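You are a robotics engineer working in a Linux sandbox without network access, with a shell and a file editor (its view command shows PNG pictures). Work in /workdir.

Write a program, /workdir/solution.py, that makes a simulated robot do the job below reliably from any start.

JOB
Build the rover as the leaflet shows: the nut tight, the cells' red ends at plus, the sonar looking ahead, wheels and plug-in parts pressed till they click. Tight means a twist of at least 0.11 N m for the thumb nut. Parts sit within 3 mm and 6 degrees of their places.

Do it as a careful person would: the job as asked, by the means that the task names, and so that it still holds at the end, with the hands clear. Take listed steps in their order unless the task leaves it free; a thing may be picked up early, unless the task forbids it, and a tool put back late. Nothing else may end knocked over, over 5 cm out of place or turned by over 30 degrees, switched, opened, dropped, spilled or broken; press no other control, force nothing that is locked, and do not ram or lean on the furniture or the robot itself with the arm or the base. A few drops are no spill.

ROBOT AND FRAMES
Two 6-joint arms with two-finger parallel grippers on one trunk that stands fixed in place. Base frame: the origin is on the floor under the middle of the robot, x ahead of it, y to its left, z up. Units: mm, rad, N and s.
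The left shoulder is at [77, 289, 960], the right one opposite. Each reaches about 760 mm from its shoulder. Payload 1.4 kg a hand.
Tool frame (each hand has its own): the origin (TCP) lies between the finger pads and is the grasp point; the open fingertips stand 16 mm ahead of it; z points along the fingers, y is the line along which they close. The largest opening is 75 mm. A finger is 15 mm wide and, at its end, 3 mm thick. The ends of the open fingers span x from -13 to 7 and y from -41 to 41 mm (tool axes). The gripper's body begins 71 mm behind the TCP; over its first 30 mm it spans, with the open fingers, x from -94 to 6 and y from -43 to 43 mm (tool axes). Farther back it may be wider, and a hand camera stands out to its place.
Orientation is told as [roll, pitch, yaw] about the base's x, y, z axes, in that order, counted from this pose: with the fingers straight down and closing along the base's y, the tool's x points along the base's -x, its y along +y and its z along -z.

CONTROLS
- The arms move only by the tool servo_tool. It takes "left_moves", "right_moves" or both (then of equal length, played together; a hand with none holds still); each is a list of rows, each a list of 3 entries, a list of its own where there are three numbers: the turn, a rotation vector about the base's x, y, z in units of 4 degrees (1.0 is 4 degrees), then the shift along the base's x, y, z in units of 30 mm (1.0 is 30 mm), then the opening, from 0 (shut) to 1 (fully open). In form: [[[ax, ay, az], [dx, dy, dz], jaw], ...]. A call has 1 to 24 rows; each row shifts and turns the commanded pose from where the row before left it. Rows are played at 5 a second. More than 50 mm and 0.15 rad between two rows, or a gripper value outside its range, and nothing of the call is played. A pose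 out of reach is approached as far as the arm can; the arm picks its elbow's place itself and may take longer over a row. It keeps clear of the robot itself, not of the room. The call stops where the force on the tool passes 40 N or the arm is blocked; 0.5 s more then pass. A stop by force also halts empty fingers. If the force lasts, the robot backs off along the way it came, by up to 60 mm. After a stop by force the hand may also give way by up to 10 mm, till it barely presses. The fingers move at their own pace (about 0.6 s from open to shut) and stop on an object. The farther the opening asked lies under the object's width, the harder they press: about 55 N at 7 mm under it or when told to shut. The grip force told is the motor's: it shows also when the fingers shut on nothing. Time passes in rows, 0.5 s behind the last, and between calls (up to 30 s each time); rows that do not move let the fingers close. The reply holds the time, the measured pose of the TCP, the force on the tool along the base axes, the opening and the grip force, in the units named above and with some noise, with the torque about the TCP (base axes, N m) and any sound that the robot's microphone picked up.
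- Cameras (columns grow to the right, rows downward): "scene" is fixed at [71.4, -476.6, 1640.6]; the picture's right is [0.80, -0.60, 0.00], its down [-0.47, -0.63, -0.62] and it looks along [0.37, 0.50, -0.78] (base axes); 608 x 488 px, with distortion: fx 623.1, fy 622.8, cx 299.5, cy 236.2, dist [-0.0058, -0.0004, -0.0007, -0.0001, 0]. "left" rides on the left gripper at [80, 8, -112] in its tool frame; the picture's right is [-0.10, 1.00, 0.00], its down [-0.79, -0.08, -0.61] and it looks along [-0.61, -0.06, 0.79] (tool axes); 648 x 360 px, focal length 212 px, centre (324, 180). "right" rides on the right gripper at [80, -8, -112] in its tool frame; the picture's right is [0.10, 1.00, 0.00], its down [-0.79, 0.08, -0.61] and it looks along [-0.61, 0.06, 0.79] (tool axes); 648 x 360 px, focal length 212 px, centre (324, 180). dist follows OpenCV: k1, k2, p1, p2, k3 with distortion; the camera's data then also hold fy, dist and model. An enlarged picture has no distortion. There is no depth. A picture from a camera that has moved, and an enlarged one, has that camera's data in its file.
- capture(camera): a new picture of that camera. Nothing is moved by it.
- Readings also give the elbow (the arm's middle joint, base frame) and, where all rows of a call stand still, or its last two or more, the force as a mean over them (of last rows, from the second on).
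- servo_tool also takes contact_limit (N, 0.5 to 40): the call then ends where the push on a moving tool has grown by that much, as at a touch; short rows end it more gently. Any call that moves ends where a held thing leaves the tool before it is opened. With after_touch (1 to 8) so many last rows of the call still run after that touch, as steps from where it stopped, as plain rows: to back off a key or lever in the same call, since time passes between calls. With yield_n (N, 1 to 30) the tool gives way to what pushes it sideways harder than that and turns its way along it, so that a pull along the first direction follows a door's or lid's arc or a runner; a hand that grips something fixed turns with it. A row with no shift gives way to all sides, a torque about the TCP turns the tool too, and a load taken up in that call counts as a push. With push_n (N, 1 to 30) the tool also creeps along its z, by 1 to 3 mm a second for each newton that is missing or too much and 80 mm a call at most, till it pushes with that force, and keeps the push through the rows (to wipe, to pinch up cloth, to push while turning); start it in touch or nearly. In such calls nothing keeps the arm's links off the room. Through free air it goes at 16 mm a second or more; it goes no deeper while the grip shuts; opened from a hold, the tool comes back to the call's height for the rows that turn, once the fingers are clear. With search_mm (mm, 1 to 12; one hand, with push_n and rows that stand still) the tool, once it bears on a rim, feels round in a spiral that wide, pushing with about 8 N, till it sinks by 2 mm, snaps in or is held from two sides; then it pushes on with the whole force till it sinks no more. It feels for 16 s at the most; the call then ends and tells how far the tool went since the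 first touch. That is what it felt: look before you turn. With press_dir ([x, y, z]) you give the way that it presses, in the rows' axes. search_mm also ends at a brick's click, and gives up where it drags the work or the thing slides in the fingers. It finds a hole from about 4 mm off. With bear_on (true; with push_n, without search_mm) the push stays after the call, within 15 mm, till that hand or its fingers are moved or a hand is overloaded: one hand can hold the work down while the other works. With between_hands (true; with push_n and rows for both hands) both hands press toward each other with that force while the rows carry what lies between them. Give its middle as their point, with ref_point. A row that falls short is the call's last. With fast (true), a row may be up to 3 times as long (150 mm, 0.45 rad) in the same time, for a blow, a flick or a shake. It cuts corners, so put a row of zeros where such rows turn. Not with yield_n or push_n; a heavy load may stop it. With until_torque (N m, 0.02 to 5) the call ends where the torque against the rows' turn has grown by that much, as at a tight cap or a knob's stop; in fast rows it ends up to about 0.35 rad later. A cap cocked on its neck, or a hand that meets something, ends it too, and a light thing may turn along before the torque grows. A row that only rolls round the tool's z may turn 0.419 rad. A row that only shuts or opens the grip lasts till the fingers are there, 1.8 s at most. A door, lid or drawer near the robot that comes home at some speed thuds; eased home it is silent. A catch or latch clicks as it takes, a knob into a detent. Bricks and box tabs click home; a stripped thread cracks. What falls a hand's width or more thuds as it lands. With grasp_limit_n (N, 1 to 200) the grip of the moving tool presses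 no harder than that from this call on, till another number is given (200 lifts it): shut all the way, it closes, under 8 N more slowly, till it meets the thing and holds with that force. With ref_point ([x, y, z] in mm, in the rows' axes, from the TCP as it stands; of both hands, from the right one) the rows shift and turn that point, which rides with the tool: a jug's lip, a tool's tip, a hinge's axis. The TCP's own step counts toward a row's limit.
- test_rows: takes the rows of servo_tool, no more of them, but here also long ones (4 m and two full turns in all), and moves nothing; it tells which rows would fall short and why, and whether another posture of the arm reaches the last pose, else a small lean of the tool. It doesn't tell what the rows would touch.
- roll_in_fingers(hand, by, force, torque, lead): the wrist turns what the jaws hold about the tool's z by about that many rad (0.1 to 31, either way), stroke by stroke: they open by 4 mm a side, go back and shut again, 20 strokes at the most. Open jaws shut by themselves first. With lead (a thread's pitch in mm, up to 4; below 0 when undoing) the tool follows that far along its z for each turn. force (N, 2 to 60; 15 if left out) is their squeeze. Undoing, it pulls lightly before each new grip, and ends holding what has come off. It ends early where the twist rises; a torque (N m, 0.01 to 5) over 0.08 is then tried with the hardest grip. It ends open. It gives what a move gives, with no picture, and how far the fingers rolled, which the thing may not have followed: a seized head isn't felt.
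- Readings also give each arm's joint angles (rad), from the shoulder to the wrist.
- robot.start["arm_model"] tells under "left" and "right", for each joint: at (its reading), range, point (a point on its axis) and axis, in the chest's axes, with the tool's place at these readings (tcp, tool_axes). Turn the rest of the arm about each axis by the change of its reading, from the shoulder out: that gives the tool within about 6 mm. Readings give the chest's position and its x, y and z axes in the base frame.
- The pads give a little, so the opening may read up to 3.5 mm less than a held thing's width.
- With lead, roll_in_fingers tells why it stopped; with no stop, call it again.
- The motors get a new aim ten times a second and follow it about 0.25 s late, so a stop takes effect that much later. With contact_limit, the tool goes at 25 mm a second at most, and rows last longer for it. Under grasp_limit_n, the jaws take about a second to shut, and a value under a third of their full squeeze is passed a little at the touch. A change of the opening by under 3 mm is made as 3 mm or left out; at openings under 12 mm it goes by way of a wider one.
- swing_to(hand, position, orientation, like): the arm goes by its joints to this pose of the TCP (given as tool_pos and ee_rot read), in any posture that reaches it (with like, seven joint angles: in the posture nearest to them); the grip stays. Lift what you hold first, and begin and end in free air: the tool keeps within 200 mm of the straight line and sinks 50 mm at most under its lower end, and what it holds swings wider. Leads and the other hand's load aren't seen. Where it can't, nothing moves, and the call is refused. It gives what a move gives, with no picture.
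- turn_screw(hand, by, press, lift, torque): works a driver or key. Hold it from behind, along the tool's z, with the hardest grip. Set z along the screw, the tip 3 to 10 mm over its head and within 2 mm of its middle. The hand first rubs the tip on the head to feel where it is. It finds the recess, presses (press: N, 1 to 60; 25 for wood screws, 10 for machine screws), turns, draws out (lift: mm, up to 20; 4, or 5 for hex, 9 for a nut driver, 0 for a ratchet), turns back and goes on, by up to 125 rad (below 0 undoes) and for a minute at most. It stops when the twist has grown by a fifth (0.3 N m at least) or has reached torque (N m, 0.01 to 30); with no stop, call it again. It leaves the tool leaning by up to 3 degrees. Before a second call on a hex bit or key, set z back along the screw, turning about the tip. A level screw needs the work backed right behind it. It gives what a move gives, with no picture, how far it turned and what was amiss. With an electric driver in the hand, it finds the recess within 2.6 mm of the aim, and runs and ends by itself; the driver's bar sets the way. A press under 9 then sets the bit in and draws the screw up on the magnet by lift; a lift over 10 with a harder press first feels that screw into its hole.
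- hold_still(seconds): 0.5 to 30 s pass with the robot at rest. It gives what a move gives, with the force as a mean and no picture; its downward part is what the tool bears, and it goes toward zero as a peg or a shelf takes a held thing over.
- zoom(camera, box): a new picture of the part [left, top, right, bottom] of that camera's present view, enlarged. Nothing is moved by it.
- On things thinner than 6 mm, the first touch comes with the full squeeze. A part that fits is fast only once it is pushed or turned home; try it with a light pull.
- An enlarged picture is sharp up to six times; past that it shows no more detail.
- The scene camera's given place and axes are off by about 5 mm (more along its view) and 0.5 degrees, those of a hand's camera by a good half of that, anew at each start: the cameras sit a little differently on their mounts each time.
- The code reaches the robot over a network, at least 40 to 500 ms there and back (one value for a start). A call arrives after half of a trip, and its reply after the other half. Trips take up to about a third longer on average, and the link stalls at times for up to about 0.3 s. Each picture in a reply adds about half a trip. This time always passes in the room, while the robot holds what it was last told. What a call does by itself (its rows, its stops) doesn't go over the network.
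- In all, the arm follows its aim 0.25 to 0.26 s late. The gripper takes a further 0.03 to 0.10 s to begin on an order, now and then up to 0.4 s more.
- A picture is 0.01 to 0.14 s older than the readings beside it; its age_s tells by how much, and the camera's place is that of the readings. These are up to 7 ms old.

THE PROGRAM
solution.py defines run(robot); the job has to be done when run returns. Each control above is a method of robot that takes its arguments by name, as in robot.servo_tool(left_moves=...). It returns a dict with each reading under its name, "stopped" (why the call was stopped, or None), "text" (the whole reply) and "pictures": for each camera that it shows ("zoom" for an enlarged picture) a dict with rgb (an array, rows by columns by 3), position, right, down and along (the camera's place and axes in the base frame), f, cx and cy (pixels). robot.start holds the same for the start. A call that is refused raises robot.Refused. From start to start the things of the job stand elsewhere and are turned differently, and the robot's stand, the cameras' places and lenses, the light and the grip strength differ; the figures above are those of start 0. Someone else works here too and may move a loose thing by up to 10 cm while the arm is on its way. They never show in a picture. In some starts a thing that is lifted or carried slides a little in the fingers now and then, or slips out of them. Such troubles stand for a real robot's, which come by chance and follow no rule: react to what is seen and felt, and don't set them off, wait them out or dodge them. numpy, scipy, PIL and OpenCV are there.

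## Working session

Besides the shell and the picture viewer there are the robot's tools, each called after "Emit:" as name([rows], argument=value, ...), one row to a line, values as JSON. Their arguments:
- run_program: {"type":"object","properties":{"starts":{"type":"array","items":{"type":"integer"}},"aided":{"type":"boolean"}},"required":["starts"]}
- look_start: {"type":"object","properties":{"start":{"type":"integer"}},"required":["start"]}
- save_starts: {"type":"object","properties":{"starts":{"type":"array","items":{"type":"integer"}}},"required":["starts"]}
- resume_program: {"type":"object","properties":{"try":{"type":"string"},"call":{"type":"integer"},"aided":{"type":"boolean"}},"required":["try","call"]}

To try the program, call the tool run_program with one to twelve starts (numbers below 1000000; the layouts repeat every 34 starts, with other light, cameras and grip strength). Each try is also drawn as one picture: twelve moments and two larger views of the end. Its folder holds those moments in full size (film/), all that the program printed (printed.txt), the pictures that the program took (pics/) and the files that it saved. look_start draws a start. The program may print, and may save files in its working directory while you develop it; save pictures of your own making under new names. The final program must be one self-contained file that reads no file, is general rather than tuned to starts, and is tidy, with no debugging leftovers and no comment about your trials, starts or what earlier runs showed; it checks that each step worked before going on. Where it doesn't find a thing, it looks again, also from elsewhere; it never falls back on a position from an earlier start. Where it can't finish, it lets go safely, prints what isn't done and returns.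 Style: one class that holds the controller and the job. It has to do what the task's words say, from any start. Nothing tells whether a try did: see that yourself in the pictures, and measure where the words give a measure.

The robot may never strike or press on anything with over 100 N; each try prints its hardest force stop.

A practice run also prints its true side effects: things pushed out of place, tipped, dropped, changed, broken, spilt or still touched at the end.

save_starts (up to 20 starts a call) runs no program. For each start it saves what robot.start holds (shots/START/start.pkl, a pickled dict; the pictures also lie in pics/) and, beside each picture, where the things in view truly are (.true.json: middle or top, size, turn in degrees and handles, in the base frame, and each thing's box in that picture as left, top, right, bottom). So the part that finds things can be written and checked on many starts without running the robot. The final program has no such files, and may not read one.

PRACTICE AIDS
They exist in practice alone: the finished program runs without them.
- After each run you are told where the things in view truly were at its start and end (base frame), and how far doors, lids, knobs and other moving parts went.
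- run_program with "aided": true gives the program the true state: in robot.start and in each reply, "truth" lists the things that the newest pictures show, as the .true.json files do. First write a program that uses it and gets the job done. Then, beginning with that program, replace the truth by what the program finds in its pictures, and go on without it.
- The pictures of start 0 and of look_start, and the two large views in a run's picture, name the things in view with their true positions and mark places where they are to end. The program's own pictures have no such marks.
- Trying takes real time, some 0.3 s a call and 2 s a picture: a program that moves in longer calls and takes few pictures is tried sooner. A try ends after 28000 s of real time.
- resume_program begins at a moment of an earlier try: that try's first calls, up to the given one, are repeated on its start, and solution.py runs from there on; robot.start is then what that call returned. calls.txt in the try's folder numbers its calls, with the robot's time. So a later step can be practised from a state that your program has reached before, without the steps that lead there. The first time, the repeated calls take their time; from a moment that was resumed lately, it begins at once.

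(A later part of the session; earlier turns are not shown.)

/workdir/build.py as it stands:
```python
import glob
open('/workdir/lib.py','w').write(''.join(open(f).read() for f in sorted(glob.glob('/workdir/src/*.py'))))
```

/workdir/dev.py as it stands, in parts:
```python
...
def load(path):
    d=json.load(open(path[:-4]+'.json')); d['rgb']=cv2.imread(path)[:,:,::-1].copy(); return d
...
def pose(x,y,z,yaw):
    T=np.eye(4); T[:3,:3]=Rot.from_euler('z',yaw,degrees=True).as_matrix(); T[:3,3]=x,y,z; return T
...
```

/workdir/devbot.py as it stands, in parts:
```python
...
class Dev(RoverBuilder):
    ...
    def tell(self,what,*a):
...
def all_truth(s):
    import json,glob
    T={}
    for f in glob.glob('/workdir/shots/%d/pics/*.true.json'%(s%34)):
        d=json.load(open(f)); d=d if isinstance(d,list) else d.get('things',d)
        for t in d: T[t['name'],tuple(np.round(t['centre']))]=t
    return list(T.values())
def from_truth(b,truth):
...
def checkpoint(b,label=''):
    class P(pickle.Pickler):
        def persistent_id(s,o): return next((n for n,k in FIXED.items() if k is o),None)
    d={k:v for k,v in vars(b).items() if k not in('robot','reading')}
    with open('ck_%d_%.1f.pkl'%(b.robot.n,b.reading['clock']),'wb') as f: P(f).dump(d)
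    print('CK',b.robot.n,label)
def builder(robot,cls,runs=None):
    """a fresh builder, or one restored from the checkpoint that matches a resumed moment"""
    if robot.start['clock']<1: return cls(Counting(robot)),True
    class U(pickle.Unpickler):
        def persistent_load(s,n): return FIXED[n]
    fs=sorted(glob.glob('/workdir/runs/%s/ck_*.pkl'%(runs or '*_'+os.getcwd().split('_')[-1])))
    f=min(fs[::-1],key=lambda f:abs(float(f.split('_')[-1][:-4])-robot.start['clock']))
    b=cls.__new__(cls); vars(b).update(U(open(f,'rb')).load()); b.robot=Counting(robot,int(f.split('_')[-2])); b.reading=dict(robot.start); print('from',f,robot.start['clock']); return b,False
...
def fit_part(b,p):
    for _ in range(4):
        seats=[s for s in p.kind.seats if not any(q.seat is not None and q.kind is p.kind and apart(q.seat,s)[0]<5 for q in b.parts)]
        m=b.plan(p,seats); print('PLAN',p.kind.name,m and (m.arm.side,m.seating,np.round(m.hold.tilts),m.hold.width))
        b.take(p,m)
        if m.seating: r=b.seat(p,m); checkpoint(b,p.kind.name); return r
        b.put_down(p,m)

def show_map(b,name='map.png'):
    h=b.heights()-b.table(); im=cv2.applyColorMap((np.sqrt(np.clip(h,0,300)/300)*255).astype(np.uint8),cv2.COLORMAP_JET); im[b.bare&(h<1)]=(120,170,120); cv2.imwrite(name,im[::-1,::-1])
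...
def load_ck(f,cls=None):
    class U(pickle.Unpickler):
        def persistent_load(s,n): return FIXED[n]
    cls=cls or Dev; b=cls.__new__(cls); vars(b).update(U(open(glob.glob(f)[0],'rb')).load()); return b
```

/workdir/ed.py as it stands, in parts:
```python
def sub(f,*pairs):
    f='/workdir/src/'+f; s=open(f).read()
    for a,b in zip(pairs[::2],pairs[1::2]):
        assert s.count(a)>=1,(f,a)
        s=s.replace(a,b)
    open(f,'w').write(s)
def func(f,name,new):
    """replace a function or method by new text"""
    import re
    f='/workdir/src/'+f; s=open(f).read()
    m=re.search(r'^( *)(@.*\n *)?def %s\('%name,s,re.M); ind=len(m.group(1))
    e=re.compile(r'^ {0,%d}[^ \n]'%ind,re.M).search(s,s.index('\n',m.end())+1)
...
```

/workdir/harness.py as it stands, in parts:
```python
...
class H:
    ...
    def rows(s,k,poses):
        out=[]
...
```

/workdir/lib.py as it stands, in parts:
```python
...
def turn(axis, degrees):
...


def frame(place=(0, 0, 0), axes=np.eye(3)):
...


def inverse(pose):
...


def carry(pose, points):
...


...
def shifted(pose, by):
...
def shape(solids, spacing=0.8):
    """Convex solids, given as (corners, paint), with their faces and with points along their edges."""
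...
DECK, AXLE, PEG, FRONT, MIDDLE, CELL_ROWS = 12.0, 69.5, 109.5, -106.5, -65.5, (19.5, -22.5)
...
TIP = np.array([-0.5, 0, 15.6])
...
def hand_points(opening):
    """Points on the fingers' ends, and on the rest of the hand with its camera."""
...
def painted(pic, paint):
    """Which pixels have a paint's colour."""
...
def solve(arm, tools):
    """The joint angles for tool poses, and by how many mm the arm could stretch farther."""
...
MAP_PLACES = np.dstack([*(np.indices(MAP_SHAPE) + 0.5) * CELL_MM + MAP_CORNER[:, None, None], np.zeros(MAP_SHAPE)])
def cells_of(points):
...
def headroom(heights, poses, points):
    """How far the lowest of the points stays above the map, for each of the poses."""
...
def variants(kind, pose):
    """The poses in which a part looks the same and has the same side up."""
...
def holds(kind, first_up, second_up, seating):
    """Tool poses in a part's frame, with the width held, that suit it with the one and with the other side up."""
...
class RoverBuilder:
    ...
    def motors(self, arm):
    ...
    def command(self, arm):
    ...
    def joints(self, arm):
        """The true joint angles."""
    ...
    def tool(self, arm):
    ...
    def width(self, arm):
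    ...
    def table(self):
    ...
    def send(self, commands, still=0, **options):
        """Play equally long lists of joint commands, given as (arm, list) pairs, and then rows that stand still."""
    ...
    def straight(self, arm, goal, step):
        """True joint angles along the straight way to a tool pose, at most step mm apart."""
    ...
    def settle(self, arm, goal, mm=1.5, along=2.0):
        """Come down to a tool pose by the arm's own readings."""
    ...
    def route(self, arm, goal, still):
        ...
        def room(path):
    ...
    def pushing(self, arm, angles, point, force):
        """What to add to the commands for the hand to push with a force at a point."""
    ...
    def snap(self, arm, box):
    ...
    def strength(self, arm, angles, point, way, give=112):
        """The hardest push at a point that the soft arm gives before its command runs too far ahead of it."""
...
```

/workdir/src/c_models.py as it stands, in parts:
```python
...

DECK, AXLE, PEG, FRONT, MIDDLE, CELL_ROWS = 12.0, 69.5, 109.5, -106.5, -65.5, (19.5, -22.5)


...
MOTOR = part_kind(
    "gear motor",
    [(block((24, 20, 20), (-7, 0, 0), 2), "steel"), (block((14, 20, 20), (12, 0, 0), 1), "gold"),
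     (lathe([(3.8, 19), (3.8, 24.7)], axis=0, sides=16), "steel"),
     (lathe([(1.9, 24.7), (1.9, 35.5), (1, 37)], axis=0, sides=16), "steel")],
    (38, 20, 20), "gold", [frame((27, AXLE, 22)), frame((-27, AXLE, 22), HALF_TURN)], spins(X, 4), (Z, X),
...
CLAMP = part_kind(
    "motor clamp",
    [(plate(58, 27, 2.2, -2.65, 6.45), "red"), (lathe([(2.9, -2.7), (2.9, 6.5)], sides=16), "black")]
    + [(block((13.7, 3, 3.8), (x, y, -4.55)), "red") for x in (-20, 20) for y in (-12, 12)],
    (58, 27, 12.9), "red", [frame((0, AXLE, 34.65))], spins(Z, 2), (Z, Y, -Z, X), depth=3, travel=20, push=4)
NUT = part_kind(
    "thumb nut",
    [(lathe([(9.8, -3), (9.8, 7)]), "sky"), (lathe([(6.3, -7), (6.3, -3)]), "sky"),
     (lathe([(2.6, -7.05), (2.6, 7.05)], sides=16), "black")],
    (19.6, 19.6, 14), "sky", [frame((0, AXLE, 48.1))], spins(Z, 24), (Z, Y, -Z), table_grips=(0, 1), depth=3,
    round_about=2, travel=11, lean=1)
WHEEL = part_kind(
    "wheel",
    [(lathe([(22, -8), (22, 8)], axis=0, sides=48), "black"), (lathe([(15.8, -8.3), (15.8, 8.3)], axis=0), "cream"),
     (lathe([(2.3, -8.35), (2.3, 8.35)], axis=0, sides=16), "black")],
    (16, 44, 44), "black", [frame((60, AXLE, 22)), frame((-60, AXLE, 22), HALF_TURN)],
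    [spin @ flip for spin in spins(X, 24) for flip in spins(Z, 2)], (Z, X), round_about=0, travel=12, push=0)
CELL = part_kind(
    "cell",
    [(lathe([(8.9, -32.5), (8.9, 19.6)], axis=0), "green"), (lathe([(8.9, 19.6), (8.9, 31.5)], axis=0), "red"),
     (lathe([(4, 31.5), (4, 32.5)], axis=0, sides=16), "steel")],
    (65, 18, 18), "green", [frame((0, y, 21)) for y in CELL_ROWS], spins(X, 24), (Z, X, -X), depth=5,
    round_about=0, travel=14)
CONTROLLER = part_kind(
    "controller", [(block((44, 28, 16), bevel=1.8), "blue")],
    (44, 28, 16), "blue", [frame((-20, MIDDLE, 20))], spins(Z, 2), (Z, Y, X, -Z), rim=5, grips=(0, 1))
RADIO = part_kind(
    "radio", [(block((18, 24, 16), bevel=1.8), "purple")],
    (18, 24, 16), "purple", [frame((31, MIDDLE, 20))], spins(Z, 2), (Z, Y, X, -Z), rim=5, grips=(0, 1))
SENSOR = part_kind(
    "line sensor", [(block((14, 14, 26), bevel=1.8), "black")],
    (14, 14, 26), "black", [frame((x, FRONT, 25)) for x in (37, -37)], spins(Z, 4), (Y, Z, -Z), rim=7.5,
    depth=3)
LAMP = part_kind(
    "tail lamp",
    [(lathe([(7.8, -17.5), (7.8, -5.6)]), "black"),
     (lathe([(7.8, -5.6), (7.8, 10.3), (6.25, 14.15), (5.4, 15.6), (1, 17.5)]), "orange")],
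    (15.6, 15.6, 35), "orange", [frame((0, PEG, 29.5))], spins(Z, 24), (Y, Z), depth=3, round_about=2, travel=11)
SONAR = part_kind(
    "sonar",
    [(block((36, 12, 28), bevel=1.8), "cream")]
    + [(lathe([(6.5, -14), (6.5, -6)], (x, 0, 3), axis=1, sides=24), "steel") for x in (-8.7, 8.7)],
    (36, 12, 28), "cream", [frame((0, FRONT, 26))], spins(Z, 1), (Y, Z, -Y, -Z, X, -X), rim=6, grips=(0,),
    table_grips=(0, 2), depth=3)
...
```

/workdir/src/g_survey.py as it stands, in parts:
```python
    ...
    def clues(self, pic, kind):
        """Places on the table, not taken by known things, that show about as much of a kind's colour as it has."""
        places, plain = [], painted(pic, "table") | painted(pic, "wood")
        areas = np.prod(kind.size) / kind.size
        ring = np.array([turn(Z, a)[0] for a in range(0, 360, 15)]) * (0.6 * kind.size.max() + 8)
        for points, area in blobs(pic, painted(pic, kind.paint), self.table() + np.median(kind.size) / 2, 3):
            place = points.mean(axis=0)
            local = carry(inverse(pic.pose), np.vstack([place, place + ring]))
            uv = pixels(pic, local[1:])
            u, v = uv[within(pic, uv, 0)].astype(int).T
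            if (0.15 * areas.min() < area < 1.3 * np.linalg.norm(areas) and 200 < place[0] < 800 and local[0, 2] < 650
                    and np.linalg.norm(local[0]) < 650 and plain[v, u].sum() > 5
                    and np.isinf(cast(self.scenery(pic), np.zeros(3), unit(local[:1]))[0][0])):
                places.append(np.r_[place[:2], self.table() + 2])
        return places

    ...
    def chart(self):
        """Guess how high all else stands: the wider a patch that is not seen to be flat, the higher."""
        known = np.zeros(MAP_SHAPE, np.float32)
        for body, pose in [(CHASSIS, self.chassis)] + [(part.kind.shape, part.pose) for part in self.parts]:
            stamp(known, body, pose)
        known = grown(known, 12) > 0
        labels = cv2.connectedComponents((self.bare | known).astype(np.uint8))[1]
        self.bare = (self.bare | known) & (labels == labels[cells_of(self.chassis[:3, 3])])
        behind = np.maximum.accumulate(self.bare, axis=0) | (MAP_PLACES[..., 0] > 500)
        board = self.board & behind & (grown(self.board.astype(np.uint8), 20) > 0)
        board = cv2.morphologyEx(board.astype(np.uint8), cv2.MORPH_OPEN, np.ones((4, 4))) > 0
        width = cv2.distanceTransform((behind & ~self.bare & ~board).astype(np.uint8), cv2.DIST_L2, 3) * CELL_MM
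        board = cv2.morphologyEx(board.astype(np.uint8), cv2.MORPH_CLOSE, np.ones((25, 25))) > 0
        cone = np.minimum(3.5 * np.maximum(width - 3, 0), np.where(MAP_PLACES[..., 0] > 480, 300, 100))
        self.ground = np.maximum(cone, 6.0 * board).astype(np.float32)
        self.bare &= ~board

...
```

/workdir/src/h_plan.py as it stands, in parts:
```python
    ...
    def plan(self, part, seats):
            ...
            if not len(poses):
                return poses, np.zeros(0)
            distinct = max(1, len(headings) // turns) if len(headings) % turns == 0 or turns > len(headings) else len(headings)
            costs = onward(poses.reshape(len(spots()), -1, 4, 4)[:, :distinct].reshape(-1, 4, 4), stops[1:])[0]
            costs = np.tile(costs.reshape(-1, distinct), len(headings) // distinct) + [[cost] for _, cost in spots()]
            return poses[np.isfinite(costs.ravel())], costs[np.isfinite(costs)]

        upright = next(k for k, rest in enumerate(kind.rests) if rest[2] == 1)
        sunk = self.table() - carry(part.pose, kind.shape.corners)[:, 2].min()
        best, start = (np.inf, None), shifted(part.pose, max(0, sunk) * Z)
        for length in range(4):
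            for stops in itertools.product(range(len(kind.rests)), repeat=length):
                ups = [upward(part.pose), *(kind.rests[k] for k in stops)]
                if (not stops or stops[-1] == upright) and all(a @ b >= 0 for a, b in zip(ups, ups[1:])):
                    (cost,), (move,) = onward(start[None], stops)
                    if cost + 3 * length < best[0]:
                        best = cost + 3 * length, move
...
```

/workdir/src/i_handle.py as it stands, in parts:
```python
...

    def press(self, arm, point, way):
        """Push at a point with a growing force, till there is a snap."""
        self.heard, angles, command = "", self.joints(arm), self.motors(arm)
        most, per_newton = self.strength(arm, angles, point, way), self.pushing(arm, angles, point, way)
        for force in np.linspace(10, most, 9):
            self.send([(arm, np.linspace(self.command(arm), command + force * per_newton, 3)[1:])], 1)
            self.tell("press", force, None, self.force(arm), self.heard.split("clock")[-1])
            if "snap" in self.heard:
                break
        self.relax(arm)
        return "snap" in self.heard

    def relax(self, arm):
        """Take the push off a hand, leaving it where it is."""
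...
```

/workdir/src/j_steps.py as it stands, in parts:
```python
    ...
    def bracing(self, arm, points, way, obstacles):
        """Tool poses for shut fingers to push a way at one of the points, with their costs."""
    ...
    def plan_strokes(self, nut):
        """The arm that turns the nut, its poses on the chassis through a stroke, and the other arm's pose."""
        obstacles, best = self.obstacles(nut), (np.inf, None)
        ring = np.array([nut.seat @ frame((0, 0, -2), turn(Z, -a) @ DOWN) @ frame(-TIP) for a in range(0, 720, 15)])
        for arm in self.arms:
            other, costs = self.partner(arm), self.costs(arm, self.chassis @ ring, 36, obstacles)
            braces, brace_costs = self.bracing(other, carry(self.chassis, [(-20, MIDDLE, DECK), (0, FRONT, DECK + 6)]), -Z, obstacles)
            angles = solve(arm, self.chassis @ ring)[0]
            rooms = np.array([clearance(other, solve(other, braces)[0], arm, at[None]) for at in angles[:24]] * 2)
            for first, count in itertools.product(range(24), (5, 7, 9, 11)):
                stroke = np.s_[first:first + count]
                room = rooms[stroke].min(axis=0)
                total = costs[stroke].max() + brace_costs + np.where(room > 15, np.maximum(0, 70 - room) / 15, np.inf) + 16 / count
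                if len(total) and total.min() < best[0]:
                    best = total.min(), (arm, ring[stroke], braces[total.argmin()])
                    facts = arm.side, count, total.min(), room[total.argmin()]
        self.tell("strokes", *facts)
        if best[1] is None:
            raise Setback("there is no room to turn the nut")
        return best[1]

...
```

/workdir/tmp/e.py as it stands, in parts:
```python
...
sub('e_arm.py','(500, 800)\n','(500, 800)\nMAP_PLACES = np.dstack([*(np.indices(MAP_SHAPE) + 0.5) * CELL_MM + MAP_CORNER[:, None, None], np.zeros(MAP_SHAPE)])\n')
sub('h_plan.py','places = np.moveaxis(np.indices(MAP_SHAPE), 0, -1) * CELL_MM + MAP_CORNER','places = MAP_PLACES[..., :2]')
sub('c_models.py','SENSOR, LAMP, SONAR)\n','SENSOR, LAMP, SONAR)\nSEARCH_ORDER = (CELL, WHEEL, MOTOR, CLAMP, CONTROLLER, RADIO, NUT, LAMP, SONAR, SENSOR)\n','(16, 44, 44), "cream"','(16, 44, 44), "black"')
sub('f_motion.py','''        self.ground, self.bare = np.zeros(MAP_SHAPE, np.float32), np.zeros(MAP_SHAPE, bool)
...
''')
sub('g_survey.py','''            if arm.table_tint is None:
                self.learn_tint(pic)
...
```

```bash
cd /workdir && cat >> src/j_steps.py <<'E'

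    def together(self, arms, paths, still=1):
        """Follow a path of true joint angles with each of the arms at the same time."""
        commands = [np.array(self.commands(arm, path)) for arm, path in zip(arms, paths)]
        longest = max(map(len, commands))
        self.send([(arm, rows[np.minimum(np.arange(longest), len(rows) - 1)]) for arm, rows in zip(arms, commands)], still)

    def plan_squeeze(self):
        """For each arm the tool pose, the point and the way to push on the hub of the wheel on its side."""
        obstacles, pushes = self.obstacles(None), []
        sign = np.sign(self.chassis[1, 0])
        for arm, side in zip(self.arms, (sign, -sign)):
            point, way = carry(self.chassis, (68 * side, AXLE, 22)), -side * self.chassis[:3, 0]
            tools, costs = self.bracing(arm, [point], way, obstacles)
            if not len(tools):
                return None
            costs = costs - [self.strength(arm, angles, point, way) / 6 for angles in solve(arm, tools)[0]]
            pushes.append(SimpleNamespace(arm=arm, tool=tools[costs.argmin()], point=point, way=way))
        return pushes

    def squeeze_wheels(self):
        pushes = self.plan_squeeze()
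        for push in pushes:
            push.arm.opening = 0.0
            self.route(push.arm, solve(push.arm, shifted(push.tool, 30 * Z - 30 * push.way))[0], 2)
            self.settle(push.arm, shifted(push.tool, -16 * push.way), 1.5, 1.5)
        self.together(self.arms, [self.straight(push.arm, shifted(push.tool, 2 * push.way), 3) for push in pushes], 2)
        bases = [self.motors(arm) for arm in self.arms]
        steps = [self.pushing(push.arm, self.joints(push.arm), push.point, push.way - 0.1 * Z) for push in pushes]
        for force in np.arange(4, 37, 2):
            self.heard = ""
            self.send([(arm, np.linspace(self.command(arm), base + force * step, 3)[1:]) for arm, base, step in zip(self.arms, bases, steps)], 1)
            self.tell("squeeze", force, *[self.force(arm).round() for arm in self.arms], *[carry(inverse(self.chassis) @ self.tool(arm), TIP).round(1) for arm in self.arms], self.heard)
            self.snaps = getattr(self, "snaps", 0) + self.heard.count("snap")
            if self.snaps > 1:
                break
        self.send([(arm, np.linspace(self.command(arm), self.motors(arm), 6)[1:]) for arm in self.arms], 1)
        self.together(self.arms, [self.straight(push.arm, shifted(push.tool, 30 * Z - 30 * push.way), 8) for push in pushes], 2)
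E
python3 build.py
cat > solution.py <<'E'
import sys; sys.path.insert(0,'/workdir')
from devbot import *
@guarded
def run(robot):
    b,fresh=builder(robot,Dev); b.heard=''; b.quiet=('load',)
    L,R=b.arms
    b.squeeze_wheels()
    checkpoint(b,'squeezed')
E
```

```text
(no output)
```

Emit:
resume_program(try="039_start26", call=484)

```text
start 26: the program ran to its end; ended at 947 s after 27 calls; force stops 0; side effects: none; picture: runs/040_start26/film.png
truly, at the start (base frame, mm): rover chassis middle [458.0, -83.0, 766.0], turned 109.0 degrees; gear motor middle [311.0, 108.0, 750.0], turned -126.0 degrees; gear motor middle [323.0, -219.0, 750.0], turned -95.0 degrees; motor clamp middle [474.0, 382.0, 746.0], turned -2.0 degrees; rover wheel middle [472.0, 180.0, 768.0], turned -168.0 degrees; round cell middle [440.0, 132.0, 755.0], turned -78.0 degrees; line sensor middle [276.0, -63.0, 747.0], turned 108.0 degrees; rover wheel middle [489.0, 102.0, 768.0], turned -168.0 degrees; round cell middle [401.0, 123.0, 755.0], turned -78.0 degrees; line sensor middle [407.0, -288.0, 747.0], turned 57.0 degrees; thumb nut middle [569.0, 45.0, 747.0], turned -1.0 degrees; rover controller middle [288.0, -288.0, 748.0], turned -89.0 degrees; radio module middle [314.0, -347.0, 748.0], turned 126.0 degrees; sonar module middle [547.0, -428.0, 750.0], turned 53.0 degrees; tail lamp middle [284.0, -127.0, 748.0], turned -123.0 degrees; small propeller middle [305.0, 545.0, 746.0], turned -86.0 degrees
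truly, at the end (base frame, mm): rover chassis middle [453.0, -74.0, 766.0], turned 101.0 degrees; gear motor middle [392.0, -122.0, 762.0], turned 99.0 degrees; gear motor middle [378.0, -53.0, 762.0], turned 102.0 degrees; motor clamp middle [385.0, -87.0, 774.0], turned -79.0 degrees; rover wheel middle [396.0, -146.0, 762.0], turned 11.0 degrees; round cell middle [440.0, 132.0, 755.0], turned -78.0 degrees; line sensor middle [276.0, -63.0, 747.0], turned 108.0 degrees; rover wheel middle [373.0, -29.0, 762.0], turned -167.0 degrees; round cell middle [401.0, 124.0, 755.0], turned -77.0 degrees; line sensor middle [407.0, -288.0, 747.0], turned 57.0 degrees; thumb nut middle [385.0, -88.0, 788.0], turned -58.0 degrees; rover controller middle [288.0, -288.0, 748.0], turned -89.0 degrees; radio module middle [314.0, -347.0, 748.0], turned 126.0 degrees; sonar module middle [547.0, -428.0, 750.0], turned 53.0 degrees; tail lamp middle [284.0, -127.0, 748.0], turned -123.0 degrees; wheel rest middle [446.0, 134.0, 747.0], turned -77.0 degrees
from /workdir/runs/039_start26/ck_484_899.4.pkl 899.4
 920.0 squeeze 4 [-1.  4.  1.] [-2. -3. -1.] [74.7 71.3 22.5] [-75.7  66.9  17.1] 
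 921.4 squeeze 6 [-1.  5.  1.] [ 1. -4.  0.] [74.  71.8 22.6] [-74.9  67.   17.2] 
 922.8 squeeze 8 [-2.  6.  1.] [ 2. -6. -0.] [73.9 71.5 22.7] [-74.   67.4  17.1] 
 924.1 squeeze 10 [-2.  8. -0.] [ 2. -8. -0.] [71.1 71.3 23.3] [-71.   67.8  16.7] 
 925.5 squeeze 12 [-2.  8. -1.] [ 3. -8.  0.] [70.9 71.1 23.4] [-70.1  68.5  16.6] 
 926.9 squeeze 14 [-2. 10. -0.] [-0. -8. -0.] [70.5 71.6 23.1] [-69.4  69.6  16.2] 
 928.2 squeeze 16 [-2. 10. -0.] [  3. -10.   0.] [69.4 71.6 23.5] [-68.6  69.8  16.3] 
 929.6 squeeze 18 [-3. 12. -0.] [  2. -12.   1.] [69.3 71.4 23.5] [-68.   69.2  16.6] 
 930.9 squeeze 20 [-4. 13. -0.] [  3. -14.   0.] [66.6 70.6 23.7] [-65.1  69.7  16.9] 
 932.3 squeeze 22 [-4. 15.  0.] [  3. -16.   1.] [66.5 70.5 23.9] [-64.3  69.8  16.9] 
 933.6 squeeze 24 [-5. 17. -1.] [  3. -16.   0.] [65.8 71.  23.9] [-64.2  69.4  17.1] 
 935.0 squeeze 26 [-4. 18. -1.] [  2. -18.   0.] [65.9 70.7 23.6] [-63.3  71.   16.7] 
 936.3 squeeze 28 [-5. 21. -0.] [  4. -20.  -1.] [64.7 69.9 24.2] [-61.9  74.   15.1] snap
 937.7 squeeze 30 [-7. 22. -0.] [  2. -19.   0.] [64.7 69.9 24.2] [-61.9  72.5  15.7] 
 939.0 squeeze 32 [-7. 25.  0.] [  4. -23.   0.] [64.5 69.7 24.3] [-61.7  72.3  16. ] 
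 940.4 squeeze 34 [-7. 25.  0.] [  4. -23.   0.] [64.4 69.2 24.1] [-61.   73.   15.3] 
 941.7 squeeze 36 [-7. 26.  1.] [  3. -24.  -1.] [63.2 69.4 24.8] [-60.2  73.5  15.5] 
CK 511 squeezed
```

```bash
cd /workdir && tail -12 runs/040_start26/calls.txt | cut -c1-300; ls runs/040_start26/film
```

```text
500 929.6 s servo_tool
501 930.9 s servo_tool
502 932.3 s servo_tool
503 933.6 s servo_tool
504 935.0 s servo_tool
505 936.3 s servo_tool
506 937.7 s servo_tool
507 939.0 s servo_tool
508 940.4 s servo_tool
509 941.7 s servo_tool
510 943.7 s servo_tool
511 946.5 s servo_tool
00_746s.png
01_746s.png
02_786s.png
03_786s.png
04_829s.png
05_829s.png
06_873s.png
07_873s.png
08_920s.png
09_920s.png
10_947s.png
11_947s.png
```

View /workdir/runs/040_start26/film.png

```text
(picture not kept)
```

```bash
cd /workdir
cat t17.py; ls tmp | head -50
```

```text
from devbot import *
S=0.24
tiles=[]
for s in range(34):
    T=all_truth(s); im=np.full((int(600*S),int(1100*S),3),255,np.uint8)
    P=lambda p:np.c_[(550-np.atleast_2d(p)[:,1])*S,(780-np.atleast_2d(p)[:,0])*S]
    def poly(pts,c): cv2.fillConvexPoly(im,cv2.convexHull((P(pts)*16).astype(np.int32)),c,cv2.LINE_AA,4)
    for y in (300,-300):
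        cv2.circle(im,tuple(P((60,y))[0].astype(int)),int(450*S),(200,200,200),1)
    for t in sorted(T,key=lambda t:t['name']!='wheel rest'):
        F=frame((*t['centre'][:2],0),turn(Z,t.get('yaw',0)))
        if t['name']=='rover chassis': poly(carry(F,block((100,245,1))),(30,190,230)); poly(carry(F,block((130,16,1),(0,69.5,0))),(0,0,0))
        elif t['name']=='wheel rest': poly(carry(F,block((150,130,1))),(130,170,200))
        elif t['name']=='leaflet': poly(carry(F,block((390,100,1))),(220,220,220))
        elif t['name'] in NAMES:
            k=NAMES[t['name']]; poly(carry(truth_pose(t),k.shape.corners),tuple(int(v) for v in PAINTS[k.paint][::-1]) if k is not SONAR else (255,0,255))
        else: poly(carry(F,block((30,30,1))),(150,150,150))
    cv2.putText(im,str(s),(2,12),0,0.45,(0,0,255),1); cv2.rectangle(im,(0,0),im.shape[1::-1],(0,0,0),1); tiles.append(im)
tiles+=[tiles[0]*0]
cv2.imwrite('/tmp/m.png',np.vstack([np.hstack(tiles[k:k+5]) for k in range(0,35,5)]))
import pickle
st=pickle.load(open('shots/0/start.pkl','rb')); a=arm_geometry(st,'left'); print(a.root,a.lead,a.lengths,a.wrist,np.degrees(a.limits).round())
a.png
a.py
b.png
b.py
cal.pkl
e.py
m.png
m0.png
m1.png
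m2.png
parts.pkl
```

```bash
cd /workdir && sed -i 's/^S=0.24/S=0.29/' t17.py && OMP_NUM_THREADS=1 python3 t17.py
```

```text
[ 60.  300.1 960. ] 19.96922632452245 [264.05 252.18  73.99] [ -44.01    0.   -166.35] [[-173.  148.]
 [ -88.  118.]
 [ -12.  161.]
 [ -74.  102.]
 [ -88.   88.]
 [-118.  118.]]
```

View /tmp/m.png

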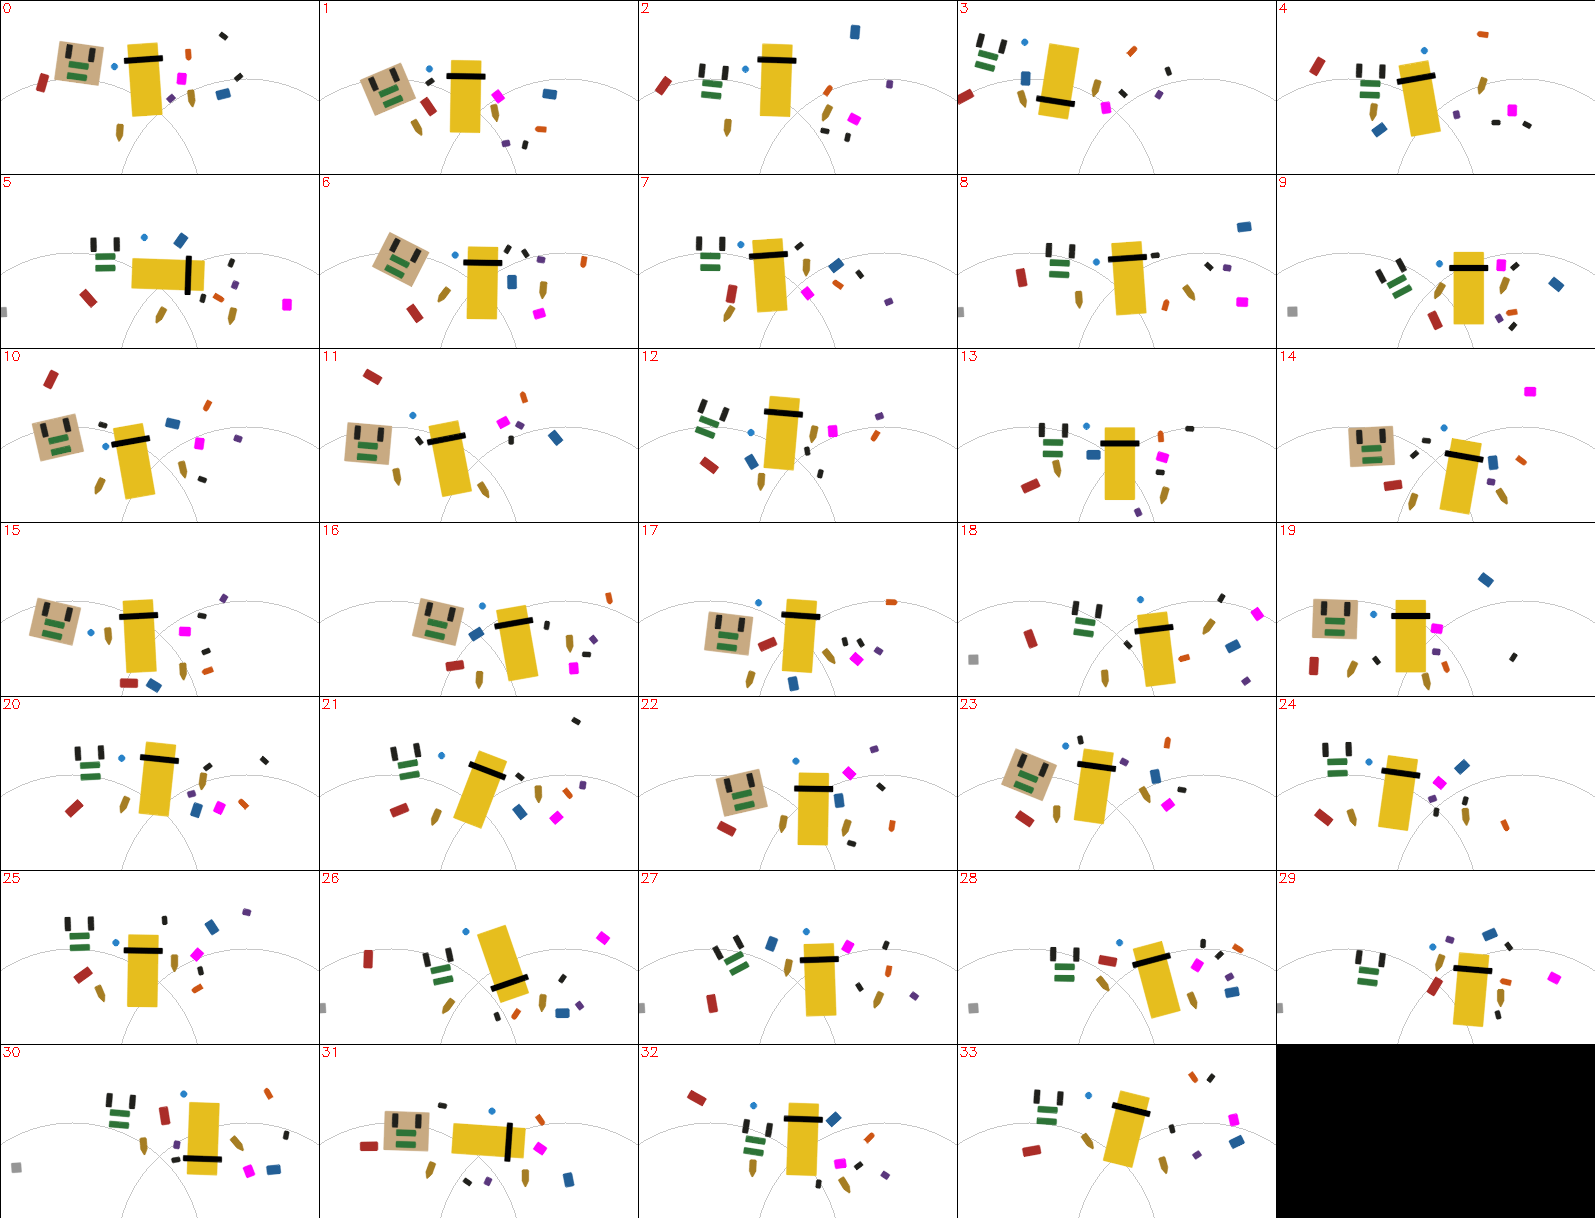

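```bash
cd /workdir && python3 - <<'E'
from ed import *
func('i_handle.py','press','''
    def press(self, arm, point, way):
        """Push at a point, harder each time, till there is a snap."""
        self.heard, command, per_newton = "", self.motors(arm), self.pushing(arm, self.joints(arm), point, way)
        for force in range(12, 50, 4):
            self.send([(arm, command + np.outer(np.interp(range(1, 12), (0, 5, 8, 11), (5, force, force, 5)), per_newton))], 1)
            self.tell("pressed", force, self.force(arm), self.heard, self.width(arm), carry(inverse(self.chassis) @ self.tool(arm), TIP))
            if "snap" in self.heard:
                break
        self.relax(arm)
        return "snap" in self.heard
''')
sub('c_models.py','round_about=2, travel=11, lean=1)','round_about=2, travel=11, push=0, lean=1)')
E
python3 build.py
cat > solution.py <<'E'
import sys; sys.path.insert(0,'/workdir')
from devbot import *
@guarded
def run(robot):
    b,fresh=builder(robot,Dev); b.heard=''; b.quiet=('load','part')
    L,R=b.arms
    for kind in (CELL,CONTROLLER,RADIO):
        for p in [p for p in b.parts if p.kind is kind and p.seat is None]: print(fit_part(b,p))
E
```

```text
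(no output)
```

Emit:
resume_program(try="040_start26", call=511)

```text
start 26: the program ran to its end; ended at 947 s after 0 calls; force stops 0; side effects: none; picture: runs/041_start26/film.png
truly, at the start (base frame, mm): rover chassis middle [458.0, -83.0, 766.0], turned 109.0 degrees; gear motor middle [311.0, 108.0, 750.0], turned -126.0 degrees; gear motor middle [323.0, -219.0, 750.0], turned -95.0 degrees; motor clamp middle [474.0, 382.0, 746.0], turned -2.0 degrees; rover wheel middle [472.0, 180.0, 768.0], turned -168.0 degrees; round cell middle [440.0, 132.0, 755.0], turned -78.0 degrees; line sensor middle [276.0, -63.0, 747.0], turned 108.0 degrees; rover wheel middle [489.0, 102.0, 768.0], turned -168.0 degrees; round cell middle [401.0, 123.0, 755.0], turned -78.0 degrees; line sensor middle [407.0, -288.0, 747.0], turned 57.0 degrees; thumb nut middle [569.0, 45.0, 747.0], turned -1.0 degrees; rover controller middle [288.0, -288.0, 748.0], turned -89.0 degrees; radio module middle [314.0, -347.0, 748.0], turned 126.0 degrees; sonar module middle [547.0, -428.0, 750.0], turned 53.0 degrees; tail lamp middle [284.0, -127.0, 748.0], turned -123.0 degrees; small propeller middle [305.0, 545.0, 746.0], turned -86.0 degrees
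truly, at the end (base frame, mm): rover chassis middle [453.0, -74.0, 766.0], turned 101.0 degrees; gear motor middle [392.0, -122.0, 762.0], turned 99.0 degrees; gear motor middle [378.0, -53.0, 762.0], turned 102.0 degrees; motor clamp middle [385.0, -87.0, 774.0], turned -79.0 degrees; rover wheel middle [396.0, -146.0, 762.0], turned 11.0 degrees; round cell middle [440.0, 132.0, 755.0], turned -78.0 degrees; line sensor middle [276.0, -63.0, 747.0], turned 108.0 degrees; rover wheel middle [373.0, -29.0, 762.0], turned -167.0 degrees; round cell middle [401.0, 124.0, 755.0], turned -77.0 degrees; line sensor middle [407.0, -288.0, 747.0], turned 57.0 degrees; thumb nut middle [385.0, -88.0, 788.0], turned -58.0 degrees; rover controller middle [288.0, -288.0, 748.0], turned -89.0 degrees; radio module middle [314.0, -347.0, 748.0], turned 126.0 degrees; tail lamp middle [284.0, -127.0, 748.0], turned -123.0 degrees; wheel rest middle [446.0, 134.0, 747.0], turned -77.0 degrees; leaflet middle [702.0, -55.0, 873.0], turned -90.0 degrees
from /workdir/runs/040_start26/ck_511_946.5.pkl 946.5
PLAN cell None
 "solution.py", line 8, in run
    for p in [p for p in b.parts if p.kind is kind and p.seat is None]: print(fit_part(b,p))
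                                                                              ~~~~~~~~^^^^^ "/workdir/devbot.py", line 91, in fit_part
    b.take(p,m)
    ~~~~~~^^^^^ "/workdir/lib.py", line 1407, in take
    arm, hold, kind = move.arm, move.hold, part.kind
                      ^^^^^^^^
AttributeError: 'NoneType' object has no attribute 'arm'
```

```bash
cd /workdir && cat > t20.py <<'E'
from devbot import *
b=load_ck('runs/040_start26/ck_511*')
show_map(b,'/tmp/m.png'); im=cv2.imread('/tmp/m.png'); cv2.imwrite('/tmp/m.png',cv2.resize(im[120:400,170:650],None,fx=2.5,fy=2.5,interpolation=0))
for p in b.parts:
  if p.kind is CELL:
    ob=b.obstacles(p); print(p.pose[:3,3],p.pose[:3,0],b.table())
    for arm in b.arms:
        H=holds(CELL,Z,Z,True); T=np.array([p.pose@h.pose for h in H])
        print(arm.side,'take',b.costs(arm,T,26,ob)); 
        for s in CELL.seats: print('put',b.costs(arm,np.array([b.chassis@s@h.pose for h in H]),24,ob))
    e,r=hand_points(26); print(headroom(ob.close,T,e),headroom(ob.near,T,r))
E
OMP_NUM_THREADS=1 python3 t20.py
```

```text
[402.57 128.77 753.06] [ 0.21 -0.98  0.01] 743.1283014834278
left take [inf inf inf inf inf inf inf inf inf inf inf inf inf inf inf inf inf inf]
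put [ inf  inf  inf  inf  inf  inf  inf  inf  inf  inf  inf  inf  inf 1.52  inf 0.5   inf 0.81]
put [ inf  inf  inf  inf  inf  inf  inf  inf  inf  inf  inf  inf  inf  inf  inf 1.15  inf 0.06]
right take [inf inf inf inf inf inf inf inf inf inf inf inf inf inf inf inf inf inf]
put [0.88  inf 0.77 1.78 0.68 1.59 0.6  1.14 0.61 1.28 0.64 1.52 1.25 1.72 1.6  1.82  inf  inf]
put [0.13 1.09 0.13 0.9  0.12 0.88 0.12 0.53 0.12 0.69 0.11 0.86 0.61 1.04 0.94 1.24 1.9   inf]
[-3.01 -3.05 -2.7  -2.73 -2.23 -2.25 -1.7  -1.71 -1.1  -1.1  -1.64 -1.63 -2.19 -2.17 -2.68 -2.65 -3.01 -2.97] [25.87 11.34 15.61 21.33 29.71 25.25 31.03 17.39 18.91 18.98 29.24 31.16 25.68 20.88 19.42 28.11 17.78 26.07]
[441.65 137.01 753.69] [ 0.21 -0.98  0.01] 743.1283014834278
left take [inf inf inf inf inf inf inf inf inf inf inf inf inf inf inf inf inf inf]
put [ inf  inf  inf  inf  inf  inf  inf  inf  inf  inf  inf  inf  inf 1.52  inf 0.5   inf 0.81]
put [ inf  inf  inf  inf  inf  inf  inf  inf  inf  inf  inf  inf  inf  inf  inf 1.15  inf 0.06]
right take [inf inf inf inf inf inf inf inf inf inf inf inf inf inf inf inf inf inf]
put [0.88  inf 0.77 1.78 0.68 1.59 0.6  1.14 0.61 1.28 0.64 1.52 1.25 1.72 1.6  1.82  inf  inf]
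put [0.13 1.09 0.13 0.9  0.12 0.88 0.12 0.53 0.12 0.69 0.11 0.86 0.61 1.04 0.94 1.24 1.9   inf]
[-2.37 -2.42 -2.07 -2.1  -1.6  -1.62 -1.06 -1.07 -0.47 -0.47 -1.02 -1.01 -1.57 -1.55 -2.05 -2.02 -2.38 -2.34] [27.13 17.97 29.21 22.   30.96 25.91 32.28 29.6  33.13 33.01 16.9  32.39 26.28 31.04 22.38 17.01 18.38 27.28]
```

View /tmp/m.png

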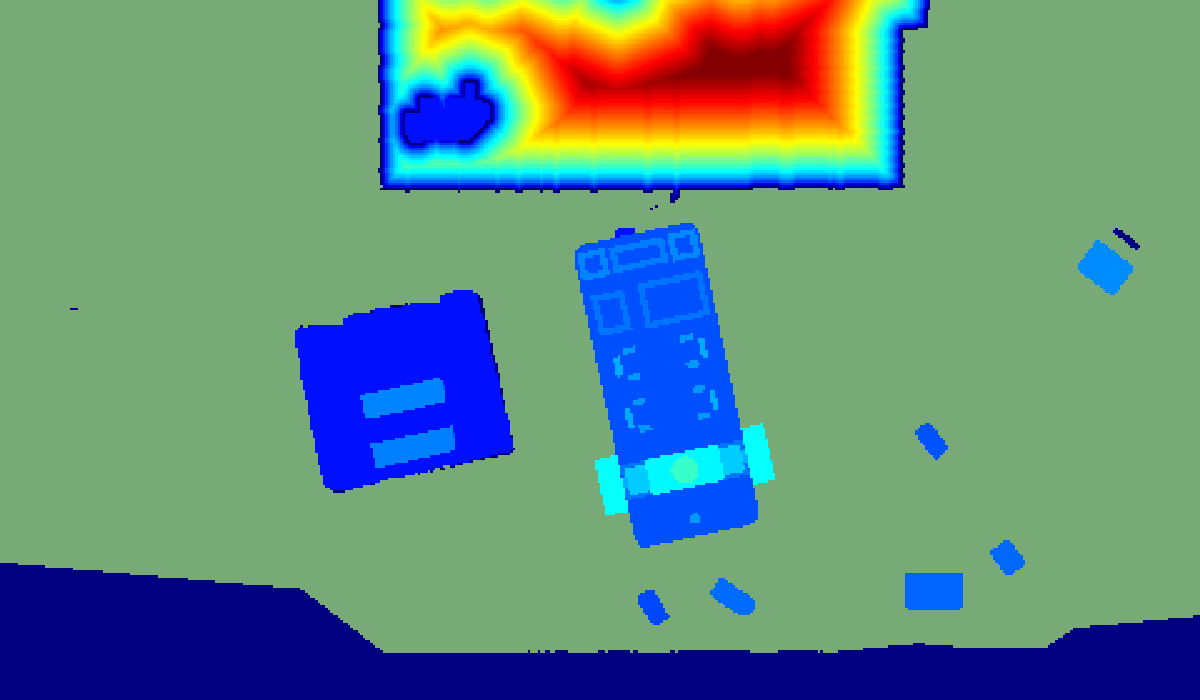

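```bash
cd /workdir && python3 - <<'E'
from ed import *
sub('g_survey.py','''        places, plain = [], painted(pic, "table") | painted(pic, "wood")
''','''        places, table, wood = [], painted(pic, "table"), painted(pic, "wood")
''','''np.linalg.norm(local[0]) < 650 and plain[v, u].sum() > 5''','''np.linalg.norm(local[0]) < 650 and (table | wood)[v, u].sum() > 5''',
'''                places.append(np.r_[place[:2], self.table() + 2])''','''                places.append(np.r_[place[:2], self.table() + BOARD * (wood[v, u].sum() > table[v, u].sum())])''',
'''np.maximum(cone, 6.0 * board)''','''np.maximum(cone, BOARD * board)''',
'''200 < place[0] < 800 and local[0, 2] < 650
''','''200 < place[0] < 800
''')
sub('c_models.py','''DECK, AXLE, PEG, FRONT, MIDDLE, CELL_ROWS = 12.0, 69.5, 109.5, -106.5, -65.5, (19.5, -22.5)''','''DECK, AXLE, PEG, FRONT, MIDDLE, CELL_ROWS = 12.0, 69.5, 109.5, -106.5, -65.5, (19.5, -22.5)
BOARD = 6.0''')
sub('h_plan.py','''        sunk = self.table() - carry(part.pose, kind.shape.corners)[:, 2].min()''','''        support = self.table() + min(BOARD, self.ground[cells_of(part.pose[:3, 3])])
        sunk = support - carry(part.pose, kind.shape.corners)[:, 2].min()''')
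sub('j_steps.py','''                    facts = arm.side, count, total.min(), room[total.argmin()]
        self.tell("strokes", *facts)
''','''                    self.facts = arm.side, count, round(total.min(), 1), round(room[total.argmin()])
''')
E
python3 build.py
cat > t21.py <<'E'
from devbot import *
import pickle,time
class R:
    start=pickle.load(open('shots/0/start.pkl','rb'))
b=Dev(R); from_truth(b,all_truth(0)); b.parts=[]; b.ground[:]=0; b.ground[MAP_PLACES[...,0]>660]=200
for k in (MOTOR,CLAMP,NUT):
    for s in k.seats: b.parts.append(SimpleNamespace(kind=k,seat=s,pose=None))
nut=b.parts[-1]; base=list(b.parts)
for hd in (-90,90,-60,-120):
  for x in (385,425):
    for y in (-150,-75,0,75,150):
        if hd in(-60,-120) and x>400: continue
        t=time.time(); b.chassis=frame((x,y,740),turn(Z,hd)); b.parts=list(base); out=[]
        try: b.plan_strokes(nut); out.append(b.facts)
        except Setback: out.append('no')
        for k in (WHEEL,LAMP,SENSOR,SONAR,CONTROLLER):
            ob=b.obstacles(None); r=[]
            for s in k.seats:
                V=variants(k,b.chassis@s)
                r.append(min((b.costs(arm,V@h.pose,h.width+6,ob)+(h.tilts[1]/14)**2).min() for arm in b.arms for h in holds(k,Z,Z,True)))
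            out.append(np.round(r,1))
            if k is WHEEL:
                b.parts+=[SimpleNamespace(kind=k,seat=s,pose=None) for s in k.seats]
                P=b.plan_squeeze(); out.append(P and [round(b.strength(p.arm,solve(p.arm,p.tool)[0],p.point,p.way)) for p in P])
        print(hd,x,y,*out,'%.0fs'%(time.time()-t))
E
OMP_NUM_THREADS=1 python3 t21.py
```

```text
-90 385 -150 ('right', 11, np.float64(2.6), 82) [0.3 0.1] [36, 36] [0.] [0.  0.1] [0.1] [0.1] 1s
-90 385 -75 ('right', 11, np.float64(3.2), 49) [0.5 0.3] [36, 36] [0.2] [0.  0.1] [0.1] [0.1] 1s
-90 385 0 no [0.5 0.5] [36, 36] [1.5] [0.1 0.1] [0.1] [0.1] 1s
-90 385 75 ('left', 11, np.float64(3.2), 49) [0.3 0.5] [36, 36] [0.2] [0.1 0. ] [0.1] [0.1] 1s
-90 385 150 ('left', 11, np.float64(2.6), 82) [0.1 0.3] [36, 36] [0.] [0.1 0. ] [0.1] [0.] 1s
-90 425 -150 ('right', 11, np.float64(2.6), 79) [0.2 0.1] [29, 34] [0.6] [0.  0.1] [0.] [0.] 1s
-90 425 -75 ('right', 5, np.float64(7.6), 25) [0.5 1.3] [33, 35] [1.3] [0.1 0.1] [0.1] [0.1] 1s
-90 425 0 no [0.5 0.5] [35, 35] [3.3] [0.1 0.1] [0.1] [0.1] 1s
-90 425 75 ('left', 5, np.float64(6.7), 44) [1.3 0.5] [35, 33] [1.3] [0.1 0.1] [0.1] [0.1] 1s
-90 425 150 ('left', 11, np.float64(2.6), 79) [0.1 0.2] [34, 29] [0.6] [0.1 0. ] [0.] [0.] 1s
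90 385 -150 ('right', 11, np.float64(4.7), 43) [0.1 0.4] [36, 36] [0.1] [0.1 0. ] [0.] [0.] 1s
90 385 -75 ('right', 11, np.float64(4.6), 58) [0.1 0.5] [36, 36] [0.1] [0.7 0.1] [0.2] [0.] 1s
90 385 0 ('left', 11, np.float64(5.8), 20) [0.1 0.1] [36, 36] [0.2] [0.8 0.7] [1.4] [0.1] 1s
90 385 75 ('left', 11, np.float64(4.3), 61) [0.5 0.1] [36, 36] [0.1] [0.1 0.7] [0.2] [0.1] 1s
90 385 150 ('left', 11, np.float64(4.3), 63) [0.4 0.1] [36, 36] [0.1] [0.  0.1] [0.] [0.] 1s
90 425 -150 ('right', 11, np.float64(4.7), 51) [0.1 0.4] [36, 36] [0.3] [0.7 0.1] [0.5] [0.] 1s
90 425 -75 ('right', 11, np.float64(5.1), 45) [0.1 0.5] [36, 36] [0.2] [1.8 0.7] [1.2] [0.1] 1s
90 425 0 ('left', 11, np.float64(5.8), 27) [0.1 0.1] [36, 36] [0.2] [1.8 1.8] [3.] [0.8] 1s
90 425 75 ('left', 11, np.float64(4.4), 63) [0.5 0.1] [36, 36] [0.2] [0.8 1.8] [1.2] [0.3] 1s
90 425 150 ('left', 11, np.float64(4.7), 51) [0.4 0.1] [36, 36] [0.3] [0.1 0.7] [0.5] [0.] 1s
-60 385 -150 ('right', 11, np.float64(3.0), 72) [0.1 0.1] [27, 26] [0.1] [0. 0.] [0.] [0.] 1s
-60 385 -75 ('right', 11, np.float64(4.3), 38) [0.1 0.1] [34, 29] [0.7] [0. 0.] [0.] [0.] 1s
-60 385 0 ('left', 11, np.float64(4.1), 40) [0.2 0.5] [36, 27] [0.1] [0. 0.] [0.] [0.] 1s
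-60 385 75 ('left', 11, np.float64(2.7), 56) [0.2 0.5] [36, 25] [0.] [0. 0.] [0.] [0.] 1s
-60 385 150 ('left', 11, np.float64(2.1), 75) [0.1 0.5] [36, 21] [0.] [0. 0.] [0.] [0.] 1s
-120 385 -150 ('right', 11, np.float64(2.1), 75) [0.5 0.1] [21, 36] [0.] [0. 0.] [0.] [0.] 1s
-120 385 -75 ('right', 11, np.float64(2.7), 56) [0.5 0.2] [25, 36] [0.] [0. 0.] [0.] [0.] 1s
-120 385 0 ('right', 11, np.float64(4.1), 40) [0.5 0.2] [27, 36] [0.1] [0. 0.] [0.] [0.] 1s
-120 385 75 ('left', 11, np.float64(3.6), 57) [0.1 0.1] [29, 34] [0.7] [0. 0.] [0.] [0.] 1s
-120 385 150 ('left', 11, np.float64(3.0), 72) [0.1 0.1] [26, 27] [0.1] [0. 0.] [0.] [0.] 1s
```

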